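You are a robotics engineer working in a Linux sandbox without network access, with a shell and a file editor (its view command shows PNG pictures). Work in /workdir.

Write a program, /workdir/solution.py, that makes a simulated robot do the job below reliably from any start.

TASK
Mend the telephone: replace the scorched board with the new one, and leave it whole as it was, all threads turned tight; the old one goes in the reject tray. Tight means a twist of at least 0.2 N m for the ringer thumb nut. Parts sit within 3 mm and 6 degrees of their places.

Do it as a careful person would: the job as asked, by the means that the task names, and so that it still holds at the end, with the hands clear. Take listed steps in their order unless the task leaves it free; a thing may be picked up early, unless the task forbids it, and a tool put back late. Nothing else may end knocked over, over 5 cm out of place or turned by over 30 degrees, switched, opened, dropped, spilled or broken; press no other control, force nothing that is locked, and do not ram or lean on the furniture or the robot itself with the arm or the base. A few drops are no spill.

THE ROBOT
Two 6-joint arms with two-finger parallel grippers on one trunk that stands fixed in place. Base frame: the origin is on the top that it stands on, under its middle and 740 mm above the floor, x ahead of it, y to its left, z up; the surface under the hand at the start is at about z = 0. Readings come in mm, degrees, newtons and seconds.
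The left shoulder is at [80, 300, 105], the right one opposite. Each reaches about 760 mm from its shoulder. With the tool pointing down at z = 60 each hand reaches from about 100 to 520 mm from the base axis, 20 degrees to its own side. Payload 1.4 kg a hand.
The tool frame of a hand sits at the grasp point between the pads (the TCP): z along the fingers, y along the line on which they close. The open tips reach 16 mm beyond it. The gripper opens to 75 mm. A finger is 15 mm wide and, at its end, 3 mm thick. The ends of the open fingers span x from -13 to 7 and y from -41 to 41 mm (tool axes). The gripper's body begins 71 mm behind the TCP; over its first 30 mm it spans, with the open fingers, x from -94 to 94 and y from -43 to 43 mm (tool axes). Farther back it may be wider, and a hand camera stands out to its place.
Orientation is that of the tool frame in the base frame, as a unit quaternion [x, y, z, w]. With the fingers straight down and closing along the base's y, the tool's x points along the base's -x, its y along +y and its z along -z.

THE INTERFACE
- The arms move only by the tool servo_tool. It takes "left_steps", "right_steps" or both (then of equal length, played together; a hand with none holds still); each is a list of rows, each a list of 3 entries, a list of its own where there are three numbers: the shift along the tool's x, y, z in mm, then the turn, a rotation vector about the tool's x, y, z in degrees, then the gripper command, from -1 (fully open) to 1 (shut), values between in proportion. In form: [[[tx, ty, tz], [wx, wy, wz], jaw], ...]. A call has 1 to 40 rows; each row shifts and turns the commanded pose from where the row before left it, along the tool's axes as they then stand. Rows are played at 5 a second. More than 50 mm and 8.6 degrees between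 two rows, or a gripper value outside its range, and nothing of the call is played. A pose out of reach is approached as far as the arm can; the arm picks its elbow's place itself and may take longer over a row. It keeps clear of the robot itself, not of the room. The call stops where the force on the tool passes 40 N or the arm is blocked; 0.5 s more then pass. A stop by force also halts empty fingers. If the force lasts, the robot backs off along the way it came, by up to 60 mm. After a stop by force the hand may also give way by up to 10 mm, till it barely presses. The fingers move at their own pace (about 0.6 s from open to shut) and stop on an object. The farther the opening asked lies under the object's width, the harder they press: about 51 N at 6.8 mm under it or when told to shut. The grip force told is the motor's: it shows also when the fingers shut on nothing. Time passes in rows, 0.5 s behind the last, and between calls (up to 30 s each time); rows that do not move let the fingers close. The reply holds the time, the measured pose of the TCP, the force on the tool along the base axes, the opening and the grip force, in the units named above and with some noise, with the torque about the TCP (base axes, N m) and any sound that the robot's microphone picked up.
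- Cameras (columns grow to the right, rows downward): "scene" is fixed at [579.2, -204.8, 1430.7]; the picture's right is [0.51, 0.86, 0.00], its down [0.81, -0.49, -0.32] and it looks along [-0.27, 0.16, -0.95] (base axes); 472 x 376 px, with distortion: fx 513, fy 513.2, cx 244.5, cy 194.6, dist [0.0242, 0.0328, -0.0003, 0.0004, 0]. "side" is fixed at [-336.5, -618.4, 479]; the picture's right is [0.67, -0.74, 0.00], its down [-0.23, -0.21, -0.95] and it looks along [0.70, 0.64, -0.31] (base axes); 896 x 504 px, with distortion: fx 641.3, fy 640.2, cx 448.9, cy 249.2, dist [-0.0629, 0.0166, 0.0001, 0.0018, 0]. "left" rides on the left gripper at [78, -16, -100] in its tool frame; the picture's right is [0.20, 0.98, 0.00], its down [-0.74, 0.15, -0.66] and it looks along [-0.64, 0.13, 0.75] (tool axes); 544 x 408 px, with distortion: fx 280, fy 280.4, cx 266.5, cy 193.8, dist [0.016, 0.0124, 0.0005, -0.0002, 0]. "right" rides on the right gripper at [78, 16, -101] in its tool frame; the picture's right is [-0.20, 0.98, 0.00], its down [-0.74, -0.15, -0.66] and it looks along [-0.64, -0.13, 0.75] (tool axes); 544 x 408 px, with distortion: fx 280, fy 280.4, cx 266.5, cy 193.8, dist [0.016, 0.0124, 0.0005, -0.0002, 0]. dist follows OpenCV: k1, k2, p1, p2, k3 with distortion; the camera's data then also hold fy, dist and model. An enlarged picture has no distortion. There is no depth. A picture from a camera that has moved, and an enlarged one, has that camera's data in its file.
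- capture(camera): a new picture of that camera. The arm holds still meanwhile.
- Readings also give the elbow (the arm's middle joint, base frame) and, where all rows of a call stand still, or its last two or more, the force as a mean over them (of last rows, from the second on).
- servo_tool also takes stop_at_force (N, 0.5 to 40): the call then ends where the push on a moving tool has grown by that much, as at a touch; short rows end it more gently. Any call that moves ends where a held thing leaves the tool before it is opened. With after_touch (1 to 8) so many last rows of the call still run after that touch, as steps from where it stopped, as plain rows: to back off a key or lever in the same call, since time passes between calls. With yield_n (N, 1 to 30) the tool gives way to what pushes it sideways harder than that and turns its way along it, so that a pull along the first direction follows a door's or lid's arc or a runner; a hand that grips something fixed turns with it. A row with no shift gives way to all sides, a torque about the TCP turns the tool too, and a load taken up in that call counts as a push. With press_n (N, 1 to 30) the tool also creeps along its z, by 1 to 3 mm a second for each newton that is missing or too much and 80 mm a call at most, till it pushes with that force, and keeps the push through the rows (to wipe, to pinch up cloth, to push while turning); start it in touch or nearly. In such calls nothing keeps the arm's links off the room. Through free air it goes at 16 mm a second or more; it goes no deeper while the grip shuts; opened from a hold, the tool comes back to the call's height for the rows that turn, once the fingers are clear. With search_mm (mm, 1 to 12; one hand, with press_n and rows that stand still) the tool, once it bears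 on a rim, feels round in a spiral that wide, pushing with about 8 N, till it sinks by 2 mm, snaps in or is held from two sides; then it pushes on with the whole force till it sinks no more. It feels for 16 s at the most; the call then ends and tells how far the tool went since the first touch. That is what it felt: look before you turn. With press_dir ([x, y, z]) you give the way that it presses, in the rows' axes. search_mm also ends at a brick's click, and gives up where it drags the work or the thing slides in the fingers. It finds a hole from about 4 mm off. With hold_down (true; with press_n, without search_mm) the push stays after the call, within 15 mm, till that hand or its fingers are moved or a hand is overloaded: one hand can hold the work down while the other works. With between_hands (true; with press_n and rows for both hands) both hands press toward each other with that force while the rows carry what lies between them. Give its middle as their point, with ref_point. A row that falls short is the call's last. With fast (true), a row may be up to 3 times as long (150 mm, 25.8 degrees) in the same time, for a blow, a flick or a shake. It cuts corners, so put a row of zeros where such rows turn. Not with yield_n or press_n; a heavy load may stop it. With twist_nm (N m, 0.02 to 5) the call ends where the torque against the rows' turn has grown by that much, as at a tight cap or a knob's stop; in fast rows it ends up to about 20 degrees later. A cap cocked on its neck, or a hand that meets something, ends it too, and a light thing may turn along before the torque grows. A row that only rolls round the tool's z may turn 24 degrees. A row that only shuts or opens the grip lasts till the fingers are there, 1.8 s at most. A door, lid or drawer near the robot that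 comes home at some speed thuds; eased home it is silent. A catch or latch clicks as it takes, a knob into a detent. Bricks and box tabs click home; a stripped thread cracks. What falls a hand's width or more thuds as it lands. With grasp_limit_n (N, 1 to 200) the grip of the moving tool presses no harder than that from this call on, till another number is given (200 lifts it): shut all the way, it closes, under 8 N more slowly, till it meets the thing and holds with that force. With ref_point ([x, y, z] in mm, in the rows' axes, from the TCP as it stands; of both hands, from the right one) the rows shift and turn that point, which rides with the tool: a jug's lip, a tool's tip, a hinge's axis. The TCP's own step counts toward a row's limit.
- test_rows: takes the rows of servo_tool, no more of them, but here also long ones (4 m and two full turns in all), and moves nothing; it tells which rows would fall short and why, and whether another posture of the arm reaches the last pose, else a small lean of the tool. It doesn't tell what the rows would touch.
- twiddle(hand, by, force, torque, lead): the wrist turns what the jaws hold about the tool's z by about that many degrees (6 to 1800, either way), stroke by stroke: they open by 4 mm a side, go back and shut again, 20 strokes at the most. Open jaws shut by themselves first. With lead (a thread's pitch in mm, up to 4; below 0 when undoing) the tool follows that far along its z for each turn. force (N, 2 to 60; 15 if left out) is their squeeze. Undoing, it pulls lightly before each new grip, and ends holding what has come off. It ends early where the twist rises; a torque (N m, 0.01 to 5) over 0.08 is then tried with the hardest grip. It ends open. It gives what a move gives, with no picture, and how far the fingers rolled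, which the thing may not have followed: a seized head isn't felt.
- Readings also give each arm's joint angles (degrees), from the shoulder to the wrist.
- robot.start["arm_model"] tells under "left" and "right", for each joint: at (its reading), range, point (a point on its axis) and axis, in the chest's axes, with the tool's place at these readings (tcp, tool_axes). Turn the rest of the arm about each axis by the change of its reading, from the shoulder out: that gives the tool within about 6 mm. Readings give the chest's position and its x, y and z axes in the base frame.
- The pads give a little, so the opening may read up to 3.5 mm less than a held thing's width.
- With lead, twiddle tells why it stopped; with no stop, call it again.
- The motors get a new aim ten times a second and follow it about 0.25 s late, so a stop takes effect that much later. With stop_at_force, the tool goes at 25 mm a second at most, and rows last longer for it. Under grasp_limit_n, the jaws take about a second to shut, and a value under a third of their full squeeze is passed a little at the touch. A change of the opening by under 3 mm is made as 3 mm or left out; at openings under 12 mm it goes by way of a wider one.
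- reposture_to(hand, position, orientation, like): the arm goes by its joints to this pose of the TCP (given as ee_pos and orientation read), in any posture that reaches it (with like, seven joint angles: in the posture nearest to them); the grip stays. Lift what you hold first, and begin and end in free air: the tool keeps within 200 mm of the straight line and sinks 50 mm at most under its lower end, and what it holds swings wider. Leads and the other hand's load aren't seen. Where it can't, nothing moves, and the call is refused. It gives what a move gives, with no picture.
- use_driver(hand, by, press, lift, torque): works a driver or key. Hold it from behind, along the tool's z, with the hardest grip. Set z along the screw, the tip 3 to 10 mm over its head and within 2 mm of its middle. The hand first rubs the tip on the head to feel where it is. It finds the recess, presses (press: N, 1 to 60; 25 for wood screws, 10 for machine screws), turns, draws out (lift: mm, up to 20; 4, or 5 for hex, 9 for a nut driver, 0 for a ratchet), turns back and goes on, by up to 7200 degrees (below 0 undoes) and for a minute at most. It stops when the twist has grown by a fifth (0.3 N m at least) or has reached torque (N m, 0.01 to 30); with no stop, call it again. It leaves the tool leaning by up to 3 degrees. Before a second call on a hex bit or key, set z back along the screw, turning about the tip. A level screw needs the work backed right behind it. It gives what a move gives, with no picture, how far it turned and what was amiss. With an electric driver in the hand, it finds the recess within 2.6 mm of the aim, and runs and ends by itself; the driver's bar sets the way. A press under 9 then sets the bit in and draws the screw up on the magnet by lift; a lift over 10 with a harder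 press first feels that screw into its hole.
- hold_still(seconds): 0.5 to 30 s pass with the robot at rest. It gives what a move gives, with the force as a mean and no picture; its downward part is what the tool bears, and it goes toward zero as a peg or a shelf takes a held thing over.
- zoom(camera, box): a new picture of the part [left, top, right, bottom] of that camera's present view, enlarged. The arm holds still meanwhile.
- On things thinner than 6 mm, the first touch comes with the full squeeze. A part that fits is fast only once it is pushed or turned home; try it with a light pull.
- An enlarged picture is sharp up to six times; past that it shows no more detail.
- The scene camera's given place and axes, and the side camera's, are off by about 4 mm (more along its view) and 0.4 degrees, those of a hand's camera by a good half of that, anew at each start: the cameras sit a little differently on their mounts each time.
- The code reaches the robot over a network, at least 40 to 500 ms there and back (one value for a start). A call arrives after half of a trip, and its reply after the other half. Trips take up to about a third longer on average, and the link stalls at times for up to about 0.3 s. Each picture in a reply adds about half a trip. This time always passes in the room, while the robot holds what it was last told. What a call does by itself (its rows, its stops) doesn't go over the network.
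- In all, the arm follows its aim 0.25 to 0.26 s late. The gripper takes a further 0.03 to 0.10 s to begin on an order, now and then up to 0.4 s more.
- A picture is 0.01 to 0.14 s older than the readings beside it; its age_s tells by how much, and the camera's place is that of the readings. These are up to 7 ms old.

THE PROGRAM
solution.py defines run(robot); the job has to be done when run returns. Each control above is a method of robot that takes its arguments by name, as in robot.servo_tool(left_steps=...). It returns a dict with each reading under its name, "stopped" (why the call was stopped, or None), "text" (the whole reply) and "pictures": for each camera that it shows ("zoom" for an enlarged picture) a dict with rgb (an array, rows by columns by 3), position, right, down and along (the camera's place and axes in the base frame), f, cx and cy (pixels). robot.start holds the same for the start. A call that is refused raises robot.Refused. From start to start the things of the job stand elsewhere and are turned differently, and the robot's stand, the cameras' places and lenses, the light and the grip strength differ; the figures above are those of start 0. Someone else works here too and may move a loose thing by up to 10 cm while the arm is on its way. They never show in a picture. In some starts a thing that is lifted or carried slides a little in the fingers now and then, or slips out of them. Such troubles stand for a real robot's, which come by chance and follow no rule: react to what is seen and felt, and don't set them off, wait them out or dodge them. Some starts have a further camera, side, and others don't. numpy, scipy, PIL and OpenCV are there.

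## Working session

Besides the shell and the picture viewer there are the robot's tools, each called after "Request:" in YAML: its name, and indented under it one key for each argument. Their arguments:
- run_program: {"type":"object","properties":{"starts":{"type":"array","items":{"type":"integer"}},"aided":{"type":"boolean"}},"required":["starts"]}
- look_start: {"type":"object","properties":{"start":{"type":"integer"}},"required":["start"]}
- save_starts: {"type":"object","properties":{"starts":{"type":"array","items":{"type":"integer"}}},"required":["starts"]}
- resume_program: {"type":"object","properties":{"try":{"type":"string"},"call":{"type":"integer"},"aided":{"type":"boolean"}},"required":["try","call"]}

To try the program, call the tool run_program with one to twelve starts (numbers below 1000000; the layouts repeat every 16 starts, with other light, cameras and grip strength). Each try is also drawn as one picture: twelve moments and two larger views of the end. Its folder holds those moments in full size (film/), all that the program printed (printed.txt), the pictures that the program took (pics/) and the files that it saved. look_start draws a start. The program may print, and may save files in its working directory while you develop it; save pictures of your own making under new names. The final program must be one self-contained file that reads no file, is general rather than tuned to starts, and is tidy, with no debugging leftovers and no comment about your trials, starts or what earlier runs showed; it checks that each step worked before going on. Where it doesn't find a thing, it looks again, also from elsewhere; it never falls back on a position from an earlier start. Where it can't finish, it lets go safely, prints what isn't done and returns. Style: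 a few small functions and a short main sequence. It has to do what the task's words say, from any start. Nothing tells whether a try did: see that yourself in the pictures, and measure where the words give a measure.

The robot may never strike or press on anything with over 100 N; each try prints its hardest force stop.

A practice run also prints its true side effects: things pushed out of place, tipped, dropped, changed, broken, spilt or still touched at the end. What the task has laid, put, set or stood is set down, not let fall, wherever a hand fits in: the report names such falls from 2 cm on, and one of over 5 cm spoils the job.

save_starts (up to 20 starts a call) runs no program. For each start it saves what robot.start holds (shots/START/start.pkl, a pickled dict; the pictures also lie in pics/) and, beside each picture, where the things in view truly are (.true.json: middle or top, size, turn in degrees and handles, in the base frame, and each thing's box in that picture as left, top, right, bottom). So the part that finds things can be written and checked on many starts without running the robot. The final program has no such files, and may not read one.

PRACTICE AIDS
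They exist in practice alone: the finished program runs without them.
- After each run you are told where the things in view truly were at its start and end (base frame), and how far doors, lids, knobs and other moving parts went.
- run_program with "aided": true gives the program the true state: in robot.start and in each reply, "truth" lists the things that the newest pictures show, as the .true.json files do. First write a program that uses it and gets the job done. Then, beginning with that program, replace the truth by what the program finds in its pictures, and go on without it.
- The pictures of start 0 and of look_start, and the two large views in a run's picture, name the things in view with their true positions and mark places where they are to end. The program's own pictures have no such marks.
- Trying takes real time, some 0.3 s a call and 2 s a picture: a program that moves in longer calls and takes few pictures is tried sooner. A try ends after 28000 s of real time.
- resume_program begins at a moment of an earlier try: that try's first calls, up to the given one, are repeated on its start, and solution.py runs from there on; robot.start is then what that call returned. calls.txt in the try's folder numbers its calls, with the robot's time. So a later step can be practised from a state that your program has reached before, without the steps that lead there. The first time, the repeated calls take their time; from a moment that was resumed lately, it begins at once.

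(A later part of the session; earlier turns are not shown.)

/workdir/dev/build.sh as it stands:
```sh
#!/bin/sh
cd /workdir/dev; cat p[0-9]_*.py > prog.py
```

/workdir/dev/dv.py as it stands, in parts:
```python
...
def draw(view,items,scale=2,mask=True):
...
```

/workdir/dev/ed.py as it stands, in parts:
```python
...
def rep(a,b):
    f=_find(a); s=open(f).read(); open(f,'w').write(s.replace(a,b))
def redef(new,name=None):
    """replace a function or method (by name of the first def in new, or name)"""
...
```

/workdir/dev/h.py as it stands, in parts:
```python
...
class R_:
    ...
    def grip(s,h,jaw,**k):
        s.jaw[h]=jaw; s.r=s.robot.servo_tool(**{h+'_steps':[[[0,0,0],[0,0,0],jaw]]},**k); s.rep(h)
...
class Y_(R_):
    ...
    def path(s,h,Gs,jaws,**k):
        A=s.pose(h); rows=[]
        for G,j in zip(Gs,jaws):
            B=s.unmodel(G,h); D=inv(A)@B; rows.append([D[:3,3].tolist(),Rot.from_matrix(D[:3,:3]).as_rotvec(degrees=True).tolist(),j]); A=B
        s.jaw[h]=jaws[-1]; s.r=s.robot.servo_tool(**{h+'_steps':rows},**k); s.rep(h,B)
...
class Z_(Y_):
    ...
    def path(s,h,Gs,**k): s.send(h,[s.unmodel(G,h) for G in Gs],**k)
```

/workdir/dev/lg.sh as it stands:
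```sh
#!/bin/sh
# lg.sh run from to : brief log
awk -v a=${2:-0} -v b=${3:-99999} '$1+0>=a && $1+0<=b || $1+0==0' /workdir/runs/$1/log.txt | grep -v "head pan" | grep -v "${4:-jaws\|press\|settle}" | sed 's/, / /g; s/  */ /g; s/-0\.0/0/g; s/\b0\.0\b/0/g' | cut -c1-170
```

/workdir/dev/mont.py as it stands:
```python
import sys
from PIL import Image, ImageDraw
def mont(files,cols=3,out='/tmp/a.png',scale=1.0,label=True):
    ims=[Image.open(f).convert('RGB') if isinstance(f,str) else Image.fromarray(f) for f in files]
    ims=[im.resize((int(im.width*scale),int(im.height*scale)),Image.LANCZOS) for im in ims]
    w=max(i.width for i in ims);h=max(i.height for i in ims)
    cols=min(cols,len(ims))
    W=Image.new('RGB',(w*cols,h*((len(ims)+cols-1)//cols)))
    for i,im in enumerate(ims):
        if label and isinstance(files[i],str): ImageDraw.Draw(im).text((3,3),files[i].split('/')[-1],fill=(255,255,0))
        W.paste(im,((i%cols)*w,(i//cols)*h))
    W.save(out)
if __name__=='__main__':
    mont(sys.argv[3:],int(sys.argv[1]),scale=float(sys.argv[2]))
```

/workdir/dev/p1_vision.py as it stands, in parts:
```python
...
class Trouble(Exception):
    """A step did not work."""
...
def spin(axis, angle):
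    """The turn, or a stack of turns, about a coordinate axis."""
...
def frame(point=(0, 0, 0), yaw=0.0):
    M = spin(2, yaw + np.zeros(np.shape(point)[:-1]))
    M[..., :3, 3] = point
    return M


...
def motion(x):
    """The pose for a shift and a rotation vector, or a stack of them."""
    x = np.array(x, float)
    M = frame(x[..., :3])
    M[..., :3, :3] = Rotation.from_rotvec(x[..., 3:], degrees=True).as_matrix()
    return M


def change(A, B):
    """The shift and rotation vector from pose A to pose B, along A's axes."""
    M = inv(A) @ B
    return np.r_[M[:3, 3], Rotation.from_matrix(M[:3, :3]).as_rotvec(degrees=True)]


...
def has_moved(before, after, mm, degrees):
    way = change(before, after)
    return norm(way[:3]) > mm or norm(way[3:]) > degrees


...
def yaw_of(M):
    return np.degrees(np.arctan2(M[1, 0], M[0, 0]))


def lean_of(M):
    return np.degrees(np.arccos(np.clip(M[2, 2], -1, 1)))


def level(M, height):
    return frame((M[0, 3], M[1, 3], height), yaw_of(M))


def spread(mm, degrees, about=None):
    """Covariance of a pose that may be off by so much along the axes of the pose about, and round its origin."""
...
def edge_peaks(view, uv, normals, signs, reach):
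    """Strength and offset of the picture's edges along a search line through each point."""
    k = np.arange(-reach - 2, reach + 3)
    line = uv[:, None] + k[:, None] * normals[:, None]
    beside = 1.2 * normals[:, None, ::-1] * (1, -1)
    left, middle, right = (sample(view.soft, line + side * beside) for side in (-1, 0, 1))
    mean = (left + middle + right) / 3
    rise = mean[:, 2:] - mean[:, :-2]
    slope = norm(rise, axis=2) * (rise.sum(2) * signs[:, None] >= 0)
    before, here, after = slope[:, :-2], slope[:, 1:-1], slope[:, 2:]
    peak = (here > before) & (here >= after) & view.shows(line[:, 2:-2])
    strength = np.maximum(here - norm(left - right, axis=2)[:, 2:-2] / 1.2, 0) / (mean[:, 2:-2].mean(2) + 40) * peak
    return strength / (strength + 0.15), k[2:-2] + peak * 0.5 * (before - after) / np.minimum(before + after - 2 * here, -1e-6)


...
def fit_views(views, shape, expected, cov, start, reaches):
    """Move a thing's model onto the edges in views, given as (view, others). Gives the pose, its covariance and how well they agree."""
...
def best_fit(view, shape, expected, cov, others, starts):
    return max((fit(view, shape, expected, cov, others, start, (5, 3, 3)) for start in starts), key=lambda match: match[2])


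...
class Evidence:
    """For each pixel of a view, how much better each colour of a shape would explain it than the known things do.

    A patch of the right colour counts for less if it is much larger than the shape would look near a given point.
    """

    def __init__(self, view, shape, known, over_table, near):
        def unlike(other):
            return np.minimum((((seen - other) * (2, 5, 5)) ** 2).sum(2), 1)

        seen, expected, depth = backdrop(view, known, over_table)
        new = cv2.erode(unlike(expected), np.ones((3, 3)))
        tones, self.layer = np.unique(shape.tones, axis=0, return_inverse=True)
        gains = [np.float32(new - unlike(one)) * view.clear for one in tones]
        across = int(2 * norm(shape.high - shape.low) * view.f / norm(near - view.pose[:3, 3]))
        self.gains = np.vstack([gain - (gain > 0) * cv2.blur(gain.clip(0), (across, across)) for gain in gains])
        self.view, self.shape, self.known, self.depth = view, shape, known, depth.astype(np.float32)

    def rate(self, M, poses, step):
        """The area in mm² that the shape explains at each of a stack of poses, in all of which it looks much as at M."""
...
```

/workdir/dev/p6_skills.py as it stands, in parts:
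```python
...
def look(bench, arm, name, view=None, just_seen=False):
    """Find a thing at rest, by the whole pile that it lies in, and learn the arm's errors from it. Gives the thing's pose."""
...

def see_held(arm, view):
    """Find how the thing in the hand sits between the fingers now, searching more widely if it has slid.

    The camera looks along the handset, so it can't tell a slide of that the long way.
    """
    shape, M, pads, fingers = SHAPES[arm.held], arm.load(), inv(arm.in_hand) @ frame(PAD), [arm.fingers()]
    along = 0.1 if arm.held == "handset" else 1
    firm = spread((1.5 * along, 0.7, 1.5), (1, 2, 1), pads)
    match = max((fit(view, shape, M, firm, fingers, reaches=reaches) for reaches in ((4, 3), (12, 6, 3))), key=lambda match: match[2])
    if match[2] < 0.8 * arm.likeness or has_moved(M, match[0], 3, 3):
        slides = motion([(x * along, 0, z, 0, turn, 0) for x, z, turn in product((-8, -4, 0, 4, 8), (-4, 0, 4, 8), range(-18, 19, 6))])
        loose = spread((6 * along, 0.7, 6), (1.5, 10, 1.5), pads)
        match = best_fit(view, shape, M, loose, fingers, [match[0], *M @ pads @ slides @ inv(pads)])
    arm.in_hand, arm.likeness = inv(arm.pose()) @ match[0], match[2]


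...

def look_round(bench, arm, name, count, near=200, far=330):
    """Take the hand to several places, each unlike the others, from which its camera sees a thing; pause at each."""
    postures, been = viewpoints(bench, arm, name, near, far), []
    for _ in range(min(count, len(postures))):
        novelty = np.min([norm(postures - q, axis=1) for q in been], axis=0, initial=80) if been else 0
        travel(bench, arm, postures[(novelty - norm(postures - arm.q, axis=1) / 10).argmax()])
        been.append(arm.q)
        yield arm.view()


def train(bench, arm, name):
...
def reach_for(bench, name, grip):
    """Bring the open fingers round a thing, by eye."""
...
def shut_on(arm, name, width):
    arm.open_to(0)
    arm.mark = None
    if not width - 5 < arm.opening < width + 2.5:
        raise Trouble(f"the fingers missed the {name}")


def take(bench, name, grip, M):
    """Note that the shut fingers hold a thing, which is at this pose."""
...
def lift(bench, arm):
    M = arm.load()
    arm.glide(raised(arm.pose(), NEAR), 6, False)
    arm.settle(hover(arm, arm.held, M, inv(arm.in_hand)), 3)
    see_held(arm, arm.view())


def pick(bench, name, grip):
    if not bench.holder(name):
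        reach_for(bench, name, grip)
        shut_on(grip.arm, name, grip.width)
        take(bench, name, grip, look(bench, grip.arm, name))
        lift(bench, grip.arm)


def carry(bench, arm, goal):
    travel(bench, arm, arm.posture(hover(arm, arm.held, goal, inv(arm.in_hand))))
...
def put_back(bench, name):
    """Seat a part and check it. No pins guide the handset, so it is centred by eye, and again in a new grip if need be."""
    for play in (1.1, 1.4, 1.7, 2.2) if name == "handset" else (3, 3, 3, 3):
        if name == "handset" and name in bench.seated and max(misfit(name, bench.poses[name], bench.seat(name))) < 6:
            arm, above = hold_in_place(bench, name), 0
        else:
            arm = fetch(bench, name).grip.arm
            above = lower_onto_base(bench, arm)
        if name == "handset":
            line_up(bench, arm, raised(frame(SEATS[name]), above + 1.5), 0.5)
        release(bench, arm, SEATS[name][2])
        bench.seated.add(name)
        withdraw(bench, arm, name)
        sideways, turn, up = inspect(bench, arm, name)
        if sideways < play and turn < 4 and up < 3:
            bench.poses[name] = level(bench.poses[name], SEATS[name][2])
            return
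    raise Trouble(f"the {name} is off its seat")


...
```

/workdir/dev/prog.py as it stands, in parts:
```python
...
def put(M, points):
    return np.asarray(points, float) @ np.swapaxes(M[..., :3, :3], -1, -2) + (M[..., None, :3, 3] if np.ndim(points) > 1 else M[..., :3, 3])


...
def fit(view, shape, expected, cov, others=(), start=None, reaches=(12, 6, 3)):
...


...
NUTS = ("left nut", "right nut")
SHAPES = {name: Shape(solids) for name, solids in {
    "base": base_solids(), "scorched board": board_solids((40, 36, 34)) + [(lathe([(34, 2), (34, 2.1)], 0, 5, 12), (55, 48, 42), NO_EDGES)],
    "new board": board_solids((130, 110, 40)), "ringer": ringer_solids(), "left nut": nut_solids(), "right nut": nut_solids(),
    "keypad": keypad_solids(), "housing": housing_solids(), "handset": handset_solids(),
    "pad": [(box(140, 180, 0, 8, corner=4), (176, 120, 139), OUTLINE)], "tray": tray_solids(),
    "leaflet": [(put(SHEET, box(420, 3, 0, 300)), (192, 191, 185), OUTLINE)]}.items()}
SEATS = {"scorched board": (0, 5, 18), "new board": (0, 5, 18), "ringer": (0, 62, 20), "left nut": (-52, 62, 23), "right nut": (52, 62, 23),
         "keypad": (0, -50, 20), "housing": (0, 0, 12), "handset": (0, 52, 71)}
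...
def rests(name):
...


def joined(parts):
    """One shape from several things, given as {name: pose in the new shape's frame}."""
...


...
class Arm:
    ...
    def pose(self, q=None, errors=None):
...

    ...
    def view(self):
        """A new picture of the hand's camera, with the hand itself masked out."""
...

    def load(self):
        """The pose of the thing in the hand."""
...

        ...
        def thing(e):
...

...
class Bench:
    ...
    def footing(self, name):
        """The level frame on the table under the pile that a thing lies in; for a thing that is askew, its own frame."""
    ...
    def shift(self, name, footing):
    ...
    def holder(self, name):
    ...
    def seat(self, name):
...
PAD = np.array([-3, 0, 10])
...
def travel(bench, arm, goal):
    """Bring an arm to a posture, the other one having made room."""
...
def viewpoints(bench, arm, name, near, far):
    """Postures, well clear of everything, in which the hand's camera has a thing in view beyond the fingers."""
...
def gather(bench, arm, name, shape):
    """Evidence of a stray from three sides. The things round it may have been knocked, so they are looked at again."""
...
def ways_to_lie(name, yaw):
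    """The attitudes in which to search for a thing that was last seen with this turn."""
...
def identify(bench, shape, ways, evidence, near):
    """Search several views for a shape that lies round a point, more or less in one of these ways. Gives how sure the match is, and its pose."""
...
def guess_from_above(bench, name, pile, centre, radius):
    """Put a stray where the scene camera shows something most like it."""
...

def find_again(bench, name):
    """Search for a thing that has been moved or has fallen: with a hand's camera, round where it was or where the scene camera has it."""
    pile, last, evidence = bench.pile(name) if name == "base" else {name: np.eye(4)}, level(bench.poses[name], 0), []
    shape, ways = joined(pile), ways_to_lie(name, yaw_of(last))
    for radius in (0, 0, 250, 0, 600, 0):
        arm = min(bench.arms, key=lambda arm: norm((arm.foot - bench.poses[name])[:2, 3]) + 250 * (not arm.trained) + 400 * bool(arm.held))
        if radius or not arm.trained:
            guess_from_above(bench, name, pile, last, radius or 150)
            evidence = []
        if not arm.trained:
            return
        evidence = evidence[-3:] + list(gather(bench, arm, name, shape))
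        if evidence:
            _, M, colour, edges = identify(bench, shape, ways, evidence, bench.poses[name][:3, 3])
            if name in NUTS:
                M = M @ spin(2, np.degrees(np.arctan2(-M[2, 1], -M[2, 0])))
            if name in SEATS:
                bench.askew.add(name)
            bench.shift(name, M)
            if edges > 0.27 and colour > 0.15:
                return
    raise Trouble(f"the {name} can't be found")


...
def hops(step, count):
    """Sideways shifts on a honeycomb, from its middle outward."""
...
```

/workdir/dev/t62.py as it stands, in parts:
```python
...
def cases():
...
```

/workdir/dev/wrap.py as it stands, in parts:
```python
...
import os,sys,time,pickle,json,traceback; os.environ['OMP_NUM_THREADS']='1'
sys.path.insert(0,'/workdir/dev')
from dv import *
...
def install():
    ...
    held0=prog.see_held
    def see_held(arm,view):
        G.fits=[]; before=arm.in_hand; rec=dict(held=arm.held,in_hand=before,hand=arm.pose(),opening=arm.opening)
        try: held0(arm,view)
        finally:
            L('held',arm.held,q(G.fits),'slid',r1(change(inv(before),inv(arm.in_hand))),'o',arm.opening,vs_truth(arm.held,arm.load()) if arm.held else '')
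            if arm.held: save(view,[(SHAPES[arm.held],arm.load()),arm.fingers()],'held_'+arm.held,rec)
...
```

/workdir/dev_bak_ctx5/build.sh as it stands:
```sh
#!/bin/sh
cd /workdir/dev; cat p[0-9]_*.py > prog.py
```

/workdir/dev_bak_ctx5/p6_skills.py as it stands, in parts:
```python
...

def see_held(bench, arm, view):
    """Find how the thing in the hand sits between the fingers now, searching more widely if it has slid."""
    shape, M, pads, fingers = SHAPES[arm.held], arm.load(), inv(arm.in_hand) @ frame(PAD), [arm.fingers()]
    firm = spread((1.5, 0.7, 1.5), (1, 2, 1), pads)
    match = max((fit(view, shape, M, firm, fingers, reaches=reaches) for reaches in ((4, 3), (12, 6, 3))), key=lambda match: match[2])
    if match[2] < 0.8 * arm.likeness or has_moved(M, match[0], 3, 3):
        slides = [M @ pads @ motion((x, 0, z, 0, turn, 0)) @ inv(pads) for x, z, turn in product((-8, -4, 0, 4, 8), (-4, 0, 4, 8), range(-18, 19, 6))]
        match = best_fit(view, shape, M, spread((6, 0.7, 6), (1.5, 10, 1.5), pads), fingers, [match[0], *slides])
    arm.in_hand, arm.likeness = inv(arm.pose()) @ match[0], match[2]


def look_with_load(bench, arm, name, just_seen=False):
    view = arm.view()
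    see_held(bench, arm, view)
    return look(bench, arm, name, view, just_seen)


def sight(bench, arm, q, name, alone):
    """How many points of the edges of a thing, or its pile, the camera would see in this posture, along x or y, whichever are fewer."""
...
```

View /tmp/a.png

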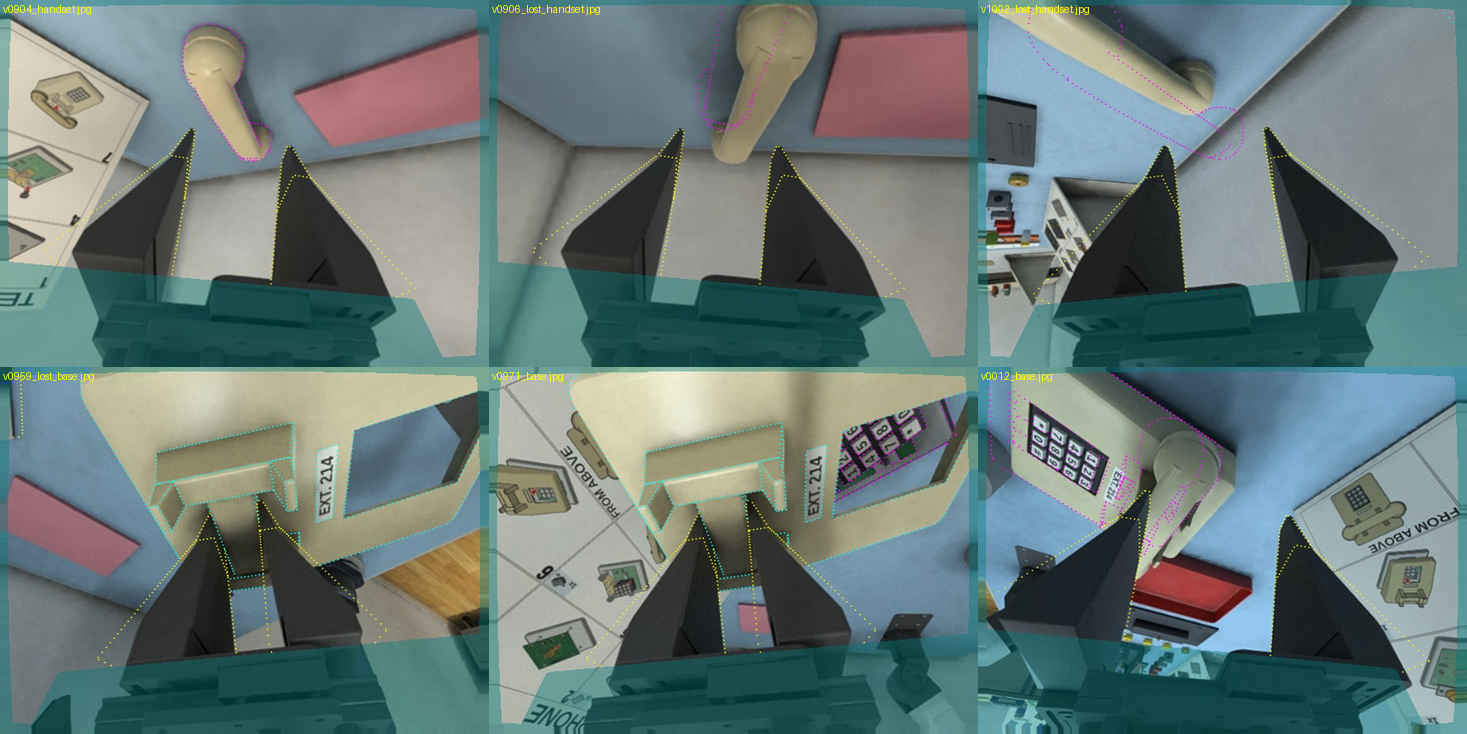

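```bash
cd /workdir/dev; cat ed.py; cat > /tmp/e.py <<'E'
import sys; sys.path.insert(0,'/workdir/dev')
from ed import *
redef('''def see_held(bench, arm, view):
    """Find how the thing in the hand sits between the fingers now, searching more widely if it has slid.

    The camera looks along the handset, so it can't tell a slide of that the long way, nor its edges from those of the cradle.
    """
    shape, M, pads, fingers = SHAPES[arm.held], arm.load(), inv(arm.in_hand) @ frame(PAD), [arm.fingers()]
    if arm.held == "handset" and not has_moved(M, bench.seat("handset"), 30, 20):
        return
    along = 0.1 if arm.held == "handset" else 1
    firm = spread((1.5 * along, 0.7, 1.5), (1, 2, 1), pads)
    match = max((fit(view, shape, M, firm, fingers, reaches=reaches) for reaches in ((4, 3), (12, 6, 3))), key=lambda match: match[2])
    if match[2] < 0.8 * arm.likeness or has_moved(M, match[0], 3, 3):
        slides = motion([(x * along, 0, z, 0, turn, 0) for x, z, turn in product((-8, -4, 0, 4, 8), (-4, 0, 4, 8), range(-18, 19, 6))])
        loose = spread((6 * along, 0.7, 6), (1.5, 10, 1.5), pads)
        slid = best_fit(view, shape, M, loose, fingers, [match[0], *M @ pads @ slides @ inv(pads)])
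        match = slid if slid[2] > 1.15 * match[2] else match
    arm.in_hand, arm.likeness = inv(arm.pose()) @ match[0], match[2]
''')
s=open('p6_skills.py').read().replace('see_held(arm, ','see_held(bench, arm, '); open('p6_skills.py','w').write(s)
redef('''def look_round(bench, arm, name, count, near=200, far=330):
    """Take the hand to several places, each unlike the others, from which its camera sees a thing, the handset side on; pause at each."""
    postures, been = viewpoints(bench, arm, name, near, far), []
    side_on = abs(put(inv(bench.poses[name]), (arm.pose(postures) @ arm.mount)[:, :3, 3])[:, 1]) / 3 * (name == "handset")
    for _ in range(min(count, len(postures))):
        novelty = np.min([norm(postures - q, axis=1) for q in been], axis=0, initial=80) if been else 0
        travel(bench, arm, postures[(novelty + side_on - norm(postures - arm.q, axis=1) / 10).argmax()])
        been.append(arm.q)
        yield arm.view()
''')
redef('''def pick(bench, name, grip):
    """Grip and lift a thing. The fingers may shift it, but not along the handset, where a close look would mislead."""
    if not bench.holder(name):
        reach_for(bench, name, grip)
        shut_on(grip.arm, name, grip.width)
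        before, M = bench.poses[name], look(bench, grip.arm, name)
        take(bench, name, grip, M @ frame((change(M, before)[0] * (name == "handset"), 0, 0)))
        lift(bench, grip.arm)
''')
rep('(1.1, 1.4, 1.7, 2.2)','(1.3, 1.6, 1.9, 2.2)')
E
python3 /tmp/e.py; sed -i 's/def see_held(arm,view):/def see_held(bench,arm,view):/; s/try: held0(arm,view)/try: held0(bench,arm,view)/' wrap.py; sed -i 's/L(.held.,arm.held,q(G.fits)/L("held",arm.held,q(G.fits)/' wrap.py; sh build.sh; grep -n "see_held" p6_skills.py wrap.py | cut -c1-120
F='settle\|jaws\|sights\|withdraw\|carry\|survey\|train'; sh lg.sh 045_start67 630 760 $F | cut -c1-190 | head -40; python3 mont.py 1 0.75 ../runs/045_start67/dbg/v0652_ident.jpg ../runs/045_start67/dbg/v0659_ident.jpg 2>&1 | tail -1; ls ../runs/045_start67/dbg | grep ident.jpg | head
```

```text
"""tiny editing helpers"""
import glob,re
def _find(t):
    fs=[f for f in sorted(glob.glob('/workdir/dev/p[0-9]_*.py')) if t in open(f).read()]
    assert len(fs)==1 and open(fs[0]).read().count(t)==1,(t,fs)
    return fs[0]
def rep(a,b):
    f=_find(a); s=open(f).read(); open(f,'w').write(s.replace(a,b))
def redef(new,name=None):
    """replace a function or method (by name of the first def in new, or name)"""
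    new=new.strip('\n'); ind=re.match(r' *',new).group() if new else ''
    name=name or re.search(r'def (\w+)',new).group(1)
    if name.startswith('.'): ind,name='    ',name[1:]
    head='\n'+ind+f'def {name}('; f=_find(head); s=open(f).read(); a=s.index(head)+1
    m=re.search(r'\n\n+(?= {0,%d}\S)'%len(ind),s[a:]); b=a+m.start() if m else len(s.rstrip('\n'))
    if not new: b=a+m.end() if m else len(s)
    open(f,'w').write(s[:a]+new+s[b:])
p6_skills.py:61:def see_held(bench, arm, view):
p6_skills.py:82:    see_held(bench, arm, view)
p6_skills.py:293:    see_held(bench, arm, arm.view())
p6_skills.py:346:    see_held(bench, arm, view)
p6_skills.py:405:        see_held(bench, arm, arm.view())
wrap.py:60:    held0=prog.see_held
wrap.py:61:    def see_held(bench,arm,view):
wrap.py:67:    prog.see_held=see_held
 630 1575 press 10 [-0.1 0.6 -0.8] F [-0.4 0.2 8.4]
 631 1576 ! stopped in row 3 (left hand): the torque grew by the amount asked; the commanded pose is now the measured one []
 632 1578 stroke to 300 at 117 F [ 0.4 0.4 -0.4] [ 0.1 0.18 -0.11] off [-0.6 0 29.2]
 634 1580 look base [0.47] [7.5 7.7] moved [0 0.7 0.3 -0.1 0 0.2] arm [0 0 0.1] T[-6.9 1.2 0.3 1.5] 0
 634 1580 nut_height 0
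 636 1586 ==== STEP 11 screw_on right nut real 1794 cpu 131
 636 1586 reach_for right nut right tilt12
 639 1597 look right nut [0.6] [3.1 3.1] moved [0.1 1.7 0 0 0 0.1] arm [-0.1 0 0] T[0.9 -8.9 0 -162.4] 0
 641 1600 look right nut [0.6] [3.0 3.1] moved [0.7 0.4 -0.1 0 0 0.1] arm [-0.1 -0.1 0] T[0.3 -9.5 -0.1 -162.2] 0
 643 1603 LOST right nut [0.07 13] [0 0]
 643 1603 PRINT right nut: the right nut is not to be seen
 643 1603 back_off
 644 1606 back_off
 646 1611 find_again right nut
 652 1623 identify left nut 3 colour 0.6 edges 0.24 [316.3 -664.8 22.5 -85.2 89.9] ('T' [-94.7 -62.8 4.5] -12.0 180)
 658 1642 identify left nut 6 colour 0.66 edges 0.13 [335.7 -657.2 17.2 165.6 20.2] ('T' [10.7 -753.2 -22.8] 66.0 0)
 666 1675 identify left nut 3 colour 0.8 edges 0.23 [418.2 -677.3 12.3 89.3 95.0] ('T' [7.2 -75.3 -5.7] -12.0 180)
 672 1693 identify left nut 6 colour 0.7 edges 0.16 [419.4 -673.4 15.3 62.9 76.1] ('T' [8.4 -71.4 -2.7] -12.0 180)
 680 1728 identify left nut 3 colour 0.73 edges 0.21 [306.9 -672.7 14.2 -84.7 97.7] ('T' [-104.1 -70.7 -3.8] -12.0 180)
 686 1747 identify left nut 6 colour 0.66 edges 0.21 [309.1 -677.1 11.3 94.3 98.5] ('T' [-101.9 -75.1 -6.7] -12.0 180)
 686 1747 PRINT right nut: the right nut can't be found
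 686 1747 back_off
 687 1765 back_off
 689 1770 find_again right nut
 695 1781 identify left nut 3 colour 0.76 edges 0.14 [236.5 -674.6 10.1 -26.4 115.2] ('T' [-174.5 -72.6 -7.9] -12.0 180)
 701 1803 identify left nut 6 colour 0.72 edges 0.15 [235.0 -672.7 11.8 136.5 99.7] ('T' [-176.0 -70.7 -6.2] -12.0 180)
 709 1839 identify left nut 3 colour 0.78 edges 0.13 [421.2 -669.1 19.5 105.6 150.6] ('T' [10.2 -67.1 1.5] -12.0 180)
 715 1858 identify left nut 6 colour 0.78 edges 0.15 [383.9 -676.9 11.9 -65.7 137.7] ('T' [-27.1 -74.9 -6.1] -12.0 180)
 723 1896 identify left nut 3 colour 0.78 edges 0.18 [412.9 -664.7 27.9 -92.8 80.4] ('T' [1.9 -62.7 9.9] -12.0 180)
 729 1915 identify left nut 6 colour 0.83 edges 0.13 [400.0 -667.6 25.3 -114.5 135.9] ('T' [-11.0 -65.6 7.3] -12.0 180)
 729 1915 PRINT right nut: the right nut can't be found
 729 1915 back_off
 730 1932 back_off
 732 1936 find_again right nut
 738 1949 identify left nut 3 colour 0.69 edges 0.22 [423.8 -679.9 14.6 -160.4 105.6] ('T' [12.8 -77.9 -3.4] -12.0 180)
 744 1969 identify left nut 6 colour 0.69 edges 0.18 [300.2 -678.4 11.7 -116.0 120.6] ('T' [-110.8 -76.4 -6.3] -12.0 180)
 752 2002 identify left nut 3 colour 0.72 edges 0.22 [392.6 -667.6 25.6 167.7 96.7] ('T' [-18.4 -65.6 7.6] -12.0 180)
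 758 2023 identify left nut 6 colour 0.72 edges 0.17 [399.8 -667.5 25.9 96.4 92.5] ('T' [-11.2 -65.5 7.9] -12.0 180)
FileNotFoundError: [Errno 2] No such file or directory: '../runs/045_start67/dbg/v0659_ident.jpg'
v0652_ident.jpg
v0658_ident.jpg
v0666_ident.jpg
v0672_ident.jpg
v0680_ident.jpg
v0686_ident.jpg
v0695_ident.jpg
v0701_ident.jpg
v0709_ident.jpg
v0715_ident.jpg
```

```bash
cd /workdir/dev; cat > t67.py <<'E'
from t62 import *
f='../runs/045_start67/dbg/v0652_ident.pkl'; d=f.split('/dbg')[0]
name,near,M0,b,E=load(f,d); true=np.array([411,-602,18.])
shape=SHAPES[name]; ev=[prog.Evidence(v,shape,known,b.over_table,near) for v,known in E]
_,M,colour,edges=prog.identify(b,shape,prog.ways_to_lie(name,0),ev,near); print(near,put(M,shape.middle),colour,edges)
T=frame(true*(1,1,0))@rests(name)[-1]
lo=spread(8,5,frame(shape.middle))
best=max((fit_views([(e.view,e.known) for e in ev],shape,T,lo,frame(s)@T,(10,6,4,3)) for s in hops(6,19)),key=lambda m:m[2]); T=best[0]
size=min(np.prod(shape.high-shape.low)**(1/3),90)
print(put(T,shape.middle),best[2],[e.rate(T,T[None],3*size/60)[0]/size**2 for e in ev],[e.rate(M,M[None],3*size/60)[0]/size**2 for e in ev])
ims=[draw(e.view,[(shape,T),(shape,M)],1) for e in ev]+[np.dstack([(e.gains[len(e.depth):2*len(e.depth)]*127+127).clip(0,255).astype(np.uint8)]*3) for e in ev]
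mont(ims,3,out='/tmp/a.png')
E
python3 t67.py
```

```text
[ 309.82 -568.69    0.  ] [ 370.29 -577.24   63.71] 0.2762641461690267 0.14238903295503813
[ 414.22 -594.6    16.63] 0.5225183592487933 [np.float64(0.135465087890625), np.float64(0.10938246726989748), np.float64(-0.0071272277832031255)] [np.float64(0.23247930526733399), np.float64(0.37110046386718754), np.float64(0.2252126693725586)]
```

View /tmp/a.png

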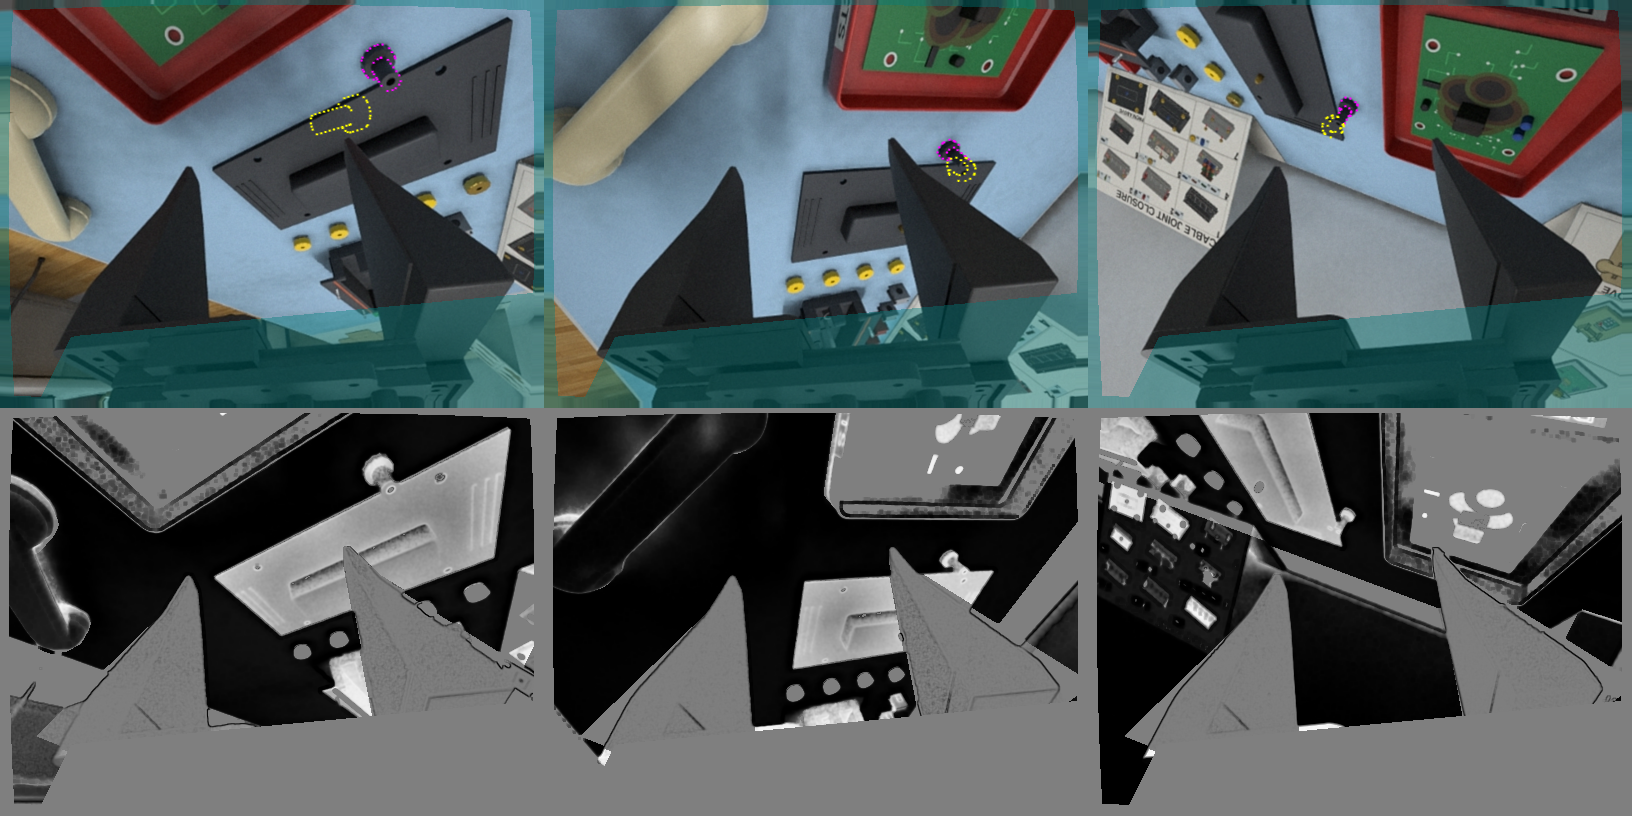

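```bash
cd /workdir/dev; cat > t68.py <<'E'
from t62 import *
import inspect as I
src=I.getsource(prog.Evidence)
V={'a':('2 * norm','gain - (gain > 0) * cv2.blur(gain.clip(0), (across, across))'),
   'b':('0.6 * norm','gain - (gain > 0) * cv2.blur(gain.clip(0), (across, across))'),
   'c':('0.6 * norm','gain - cv2.blur(gain, (across, across))'),
   'd':('0.6 * norm','gain - 0.8 * cv2.blur(gain, (across, across))'),
   'e':('1.0 * norm','gain - 0.9 * cv2.blur(gain, (across, across))'),
   'f':('0.4 * norm','gain - 0.9 * cv2.blur(gain, (across, across))')}
def use(k):
    s=src.replace('2 * norm',V[k][0]).replace(V['a'][1],V[k][1]); exec(s,prog.__dict__)
C=list(cases())
sel=[c for c in C if any(t in c[0] for t in sys.argv[2:])]
for f,d,true,tilt,old,err in sel:
    name,near,M0,b,E=load(f,d); out=[]
    for k in sys.argv[1]:
        use(k); shape=SHAPES[name]; ev=[prog.Evidence(v,shape,known,b.over_table,near) for v,known in E]
        _,M,colour,edges=prog.identify(b,shape,prog.ways_to_lie(name,yaw_of(M0)),ev,near)
        out.append(f"{k}: c{colour:.2f} e{edges:.2f} err{norm(put(M,shape.middle)-true):.0f} l{lean_of(M):.0f}")
    print(f[8:19],f[-14:-10],name,len(E),'near',round(norm((near-true)[:2])),tilt,' | '.join(out),flush=True)
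E
export OMP_NUM_THREADS=1 OPENBLAS_NUM_THREADS=1; (python3 t68.py bcdef 67/dbg/v0652 67/dbg/v0666 > /tmp/o1 & python3 t68.py bcdef 67/dbg/v0672 67/dbg/v0709 > /tmp/o2; wait); cat /tmp/o1 /tmp/o2
```

```text
045_start67 0652 left nut 3 near 107 180.0 b: c0.12 e0.15 err59 l120 | c: c0.27 e0.35 err17 l120 | d: c0.34 e0.52 err8 l174 | e: c0.48 e0.54 err8 l178 | f: c0.23 e0.17 err74 l118
045_start67 0666 left nut 3 near 21 180.0 b: c0.14 e0.22 err127 l89 | c: c0.36 e0.48 err7 l174 | d: c0.36 e0.48 err7 l173 | e: c0.52 e0.47 err7 l173 | f: c0.23 e0.47 err7 l174
045_start67 0672 left nut 6 near 76 180.0 b: c0.07 e0.16 err152 l97 | c: c0.32 e0.40 err8 l179 | d: c0.31 e0.40 err8 l179 | e: c0.46 e0.39 err8 l179 | f: c0.20 e0.41 err8 l179
045_start67 0709 left nut 3 near 22 180.0 b: c0.11 e0.18 err77 l98 | c: c0.33 e0.56 err8 l179 | d: c0.32 e0.54 err8 l178 | e: c0.47 e0.54 err8 l180 | f: c0.21 e0.53 err8 l177
```

```bash
cd /workdir/dev; cat >> t68.py <<'E'
E
sed -i 's/^sel=.*/seen={}; sel=[c for c in C if any(t in c[0] for t in sys.argv[2:])] if len(sys.argv[2])>1 else [c for c in C if seen.setdefault(c[1],[]).append(1) or len(seen[c[1]])<=3][int(sys.argv[2])::2]/' t68.py
sed -i 's/    name,near,M0,b,E=load(f,d); out=\[\]/    name,near,M0,b,E=load(f,d); out=[]\n    if name not in SEATS: continue/' t68.py
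export OMP_NUM_THREADS=1 OPENBLAS_NUM_THREADS=1; (timeout 560 python3 t68.py ae 0 > /tmp/o1 & timeout 560 python3 t68.py ae 1 > /tmp/o2; wait); sort /tmp/o1 /tmp/o2
```

```text
038_start27 0143 keypad 3 near 25 13.0 a: c0.76 e0.47 err6 l13 | e: c1.07 e0.47 err6 l13
038_start27 0166 keypad 3 near 39 19.0 a: c0.69 e0.55 err7 l20 | e: c1.00 e0.56 err7 l20
040_start22 0918 handset 3 near 84 142.0 a: c0.65 e0.45 err9 l145 | e: c0.99 e0.45 err9 l145
040_start22 0949 handset 3 near 58 180.0 a: c0.59 e0.48 err5 l178 | e: c1.24 e0.48 err5 l178
040_start22 0980 handset 3 near 58 180.0 a: c0.70 e0.50 err7 l180 | e: c1.28 e0.50 err6 l180
041_start39 0084 keypad 3 near 30 10.0 a: c0.37 e0.19 err40 l133 | e: c0.66 e0.31 err34 l159
041_start39 0090 keypad 6 near 32 10.0 a: c0.56 e0.46 err12 l10 | e: c0.92 e0.45 err12 l10
045_start49 1010 handset 3 near 9 0.0 a: c0.32 e0.25 err11 l4 | e: c0.81 e0.25 err12 l3
045_start49 1016 handset 6 near 11 0.0 a: c0.42 e0.29 err9 l1 | e: c0.93 e0.29 err9 l1
045_start50 0469 left nut 3 near 69 0.0 a: c0.55 e0.51 err6 l1 | e: c0.92 e0.49 err6 l1
045_start50 0477 left nut 3 near 307 0.0 a: c0.12 e0.24 err315 l163 | e: c0.18 e0.30 err277 l8
045_start50 0490 left nut 3 near 282 0.0 a: c0.28 e0.21 err296 l148 | e: c0.26 e0.44 err158 l124
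045_start54 0915 handset 3 near 89 0.0 a: c0.89 e0.44 err4 l1 | e: c1.54 e0.45 err4 l1
045_start58 0906 housing 3 near 88 0.0 a: c1.25 e0.14 err51 l45 | e: c2.41 e0.13 err69 l11
045_start58 0912 housing 6 near 33 0.0 a: c1.50 e0.32 err13 l0 | e: c2.91 e0.32 err13 l0
045_start63 0845 keypad 3 near 33 0.0 a: c0.67 e0.38 err27 l1 | e: c1.22 e0.38 err27 l1
045_start66 0627 left nut 3 near 65 78.0 a: c0.50 e0.34 err14 l74 | e: c0.78 e0.34 err15 l71
045_start66 0654 left nut 3 near 12 78.0 a: c0.43 e0.55 err14 l77 | e: c0.86 e0.57 err14 l78
045_start67 0652 left nut 3 near 107 180.0 a: c0.26 e0.20 err41 l114 | e: c0.48 e0.53 err8 l177
045_start67 0658 left nut 6 near 763 0.0 a: c0.27 e0.17 err739 l108 | e: c0.38 e0.53 err697 l177
045_start67 0666 left nut 3 near 21 180.0 a: c0.26 e0.19 err84 l65 | e: c0.52 e0.49 err7 l174
```

```bash
cd /workdir/dev; cat > /tmp/e.py <<'E'
import sys; sys.path.insert(0,'/workdir/dev')
from ed import *
rep('across = int(2 * norm(shape.high - shape.low)','across = int(norm(shape.high - shape.low)')
rep('gain - (gain > 0) * cv2.blur(gain.clip(0), (across, across))','gain - 0.9 * cv2.blur(gain, (across, across))')
rep('A patch of the right colour counts for less if it is much larger than the shape would look near a given point.','That is taken against its surroundings, as far round as the shape would look wide near a given point.')
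redef('''def find_again(bench, name):
    """Search for a thing that has been moved or has fallen: with a hand's camera, round where it was or where the scene camera has it."""
    pile, last, evidence = bench.pile(name) if name == "base" else {name: np.eye(4)}, bench.footing(name), []
    shape, ways = joined(pile), ways_to_lie(name, yaw_of(last))
    for radius in (0, 0, 0, 250, 0, 600, 0):
        arm = min(bench.arms, key=lambda arm: norm((arm.foot - bench.poses[name])[:2, 3]) + 250 * (not arm.trained) + 400 * bool(arm.held))
        if radius or not arm.trained:
            guess_from_above(bench, name, pile, level(last, 0), radius or 150)
            evidence = []
        if not arm.trained:
            return
        evidence = evidence[-3:] + list(gather(bench, arm, name, shape))
        if evidence:
            _, M, colour, edges = identify(bench, shape, ways, evidence, bench.poses[name][:3, 3])
            if edges > 0.39 - 0.02 * len(evidence) and colour > 0.35:
                bench.askew |= {name} & set(SEATS)
                return bench.shift(name, M @ spin(2, np.degrees(np.arctan2(-M[2, 1], -M[2, 0])) * (name in NUTS)))
    bench.shift(name, last)
    raise Trouble(f"the {name} can't be found")
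''')
E
python3 /tmp/e.py; sh build.sh; grep -n "identify\|PRINT" ../runs/0{37,38,40,41,45}*/log.txt | grep identify | grep -v "start67\|start50" | sed 's/.*runs.//; s/log.txt:[0-9]*://' | awk '{print $1,$2,$5,$6,$7,$8,$9,$10,$11,$12}' | head -40
```

```text
037_start16/ 366 1.99 [332.6, 76.8, 25.3, -90.0, 5.7]  
037_start20/ 12 3.58 [191.2, 730.5, 8.0, -74.3, 0.0]  
037_start20/ 16 -0.0 [384.5, 618.9, 0.0, -120.9, 0.0]  
037_start20/ 18 -0.0 [350.5, 516.9, 0.0, 56.1, 0.0]  
037_start20/ 20 -0.0 [126.5, 736.9, 0.0, -120.9, 0.0]  
037_start20/ 22 -0.0 [156.5, 800.9, 0.0, -168.9, 0.0]  
037_start20/ 26 0.38 [452.6, 973.2, 0.0, 110.7, 0.0]  
037_start20/ 28 0.52 [427.8, 1003.2, 0.0, -93.0, 0.0]  
037_start20/ 30 -0.0 [206.5, 656.9, 0.0, -27.9, 0.0]  
037_start20/ 32 0.0 [321.3, 650.0, 0.0, -120.8, 0.0]  
037_start20/ 36 2.54 [402.1, 36.6, 4.0, -1.2, 0.0]  
037_start22/ 915 0.6 [293.0, -51.0, 14.4, 79.2, 16.8]  
037_start22/ 917 1.11 [355.7, -70.1, 34.8, -45.5, 13.9]  
037_start22/ 919 0.79 [498.5, -100.9, -7.7, 103.5, 17.1]  
037_start22/ 921 0.63 [465.2, 1.5, 51.5, -110.4, 2.3]  
037_start22/ 925 0.95 [268.3, -113.6, 0.0, 51.0, 0.0]  
037_start22/ 927 1.19 [269.5, -97.6, 70.9, 49.6, 10.1]  
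037_start22/ 929 0.71 [466.1, 30.9, 35.1, 79.6, 19.4]  
037_start22/ 931 0.63 [473.4, 22.8, 38.4, 71.7, 6.8]  
037_start22/ 935 0.9 [293.8, -72.0, 3.6, 79.8, 5.6]  
037_start22/ 937 1.33 [278.1, -115.4, 34.5, 50.4, 12.0]  
037_start26/ 891 3.2 [568.6, -388.6, 0.0, -174.5, 0.0]  
037_start27/ 12 4.13 [424.6, 520.7, 8.0, -92.5, 0.0]  
037_start27/ 16 0.7 [254.6, 564.7, 0.0, -87.5, 0.0]  
037_start27/ 18 0.63 [415.6, 659.0, 0.0, 86.7, 0.0]  
037_start27/ 20 0.8 [442.0, 385.4, 0.0, 87.7, 0.0]  
037_start27/ 22 0.81 [434.4, 384.6, 0.0, 87.4, 0.0]  
037_start27/ 26 -0.0 [208.7, 652.4, 0.0, 160.2, 0.0]  
037_start27/ 28 0.57 [212.6, 729.1, 0.0, 90.9, 0.0]  
037_start27/ 30 0.36 [447.9, 595.3, 0.0, -6.1, 0.0]  
037_start27/ 32 0.0 [386.2, 398.6, 0.0, 104.3, 0.0]  
037_start27/ 36 0.46 [417.0, 666.6, 0.0, 87.9, 0.0]  
037_start27/ 38 0.48 [208.0, 693.8, 0.0, 113.5, 0.0]  
037_start27/ 40 1.05 [383.4, 384.5, 0.0, 87.9, 0.0]  
037_start27/ 42 0.61 [430.8, 361.9, 0.0, -2.3, 0.0]  
037_start27/ 48 0.69 [293.1, 733.3, 0.0, 91.1, 0.0]  
037_start27/ 50 0.45 [386.3, 667.7, 0.0, 106.4, 0.0]  
037_start27/ 52 -0.0 [473.4, 465.7, 8.0, -21.4, 0.0]  
037_start27/ 54 0.0 [375.7, 395.7, 0.0, 100.8, 0.0]  
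037_start27/ 58 0.52 [412.0, 660.2, 0.0, 88.7, 0.0]  
```

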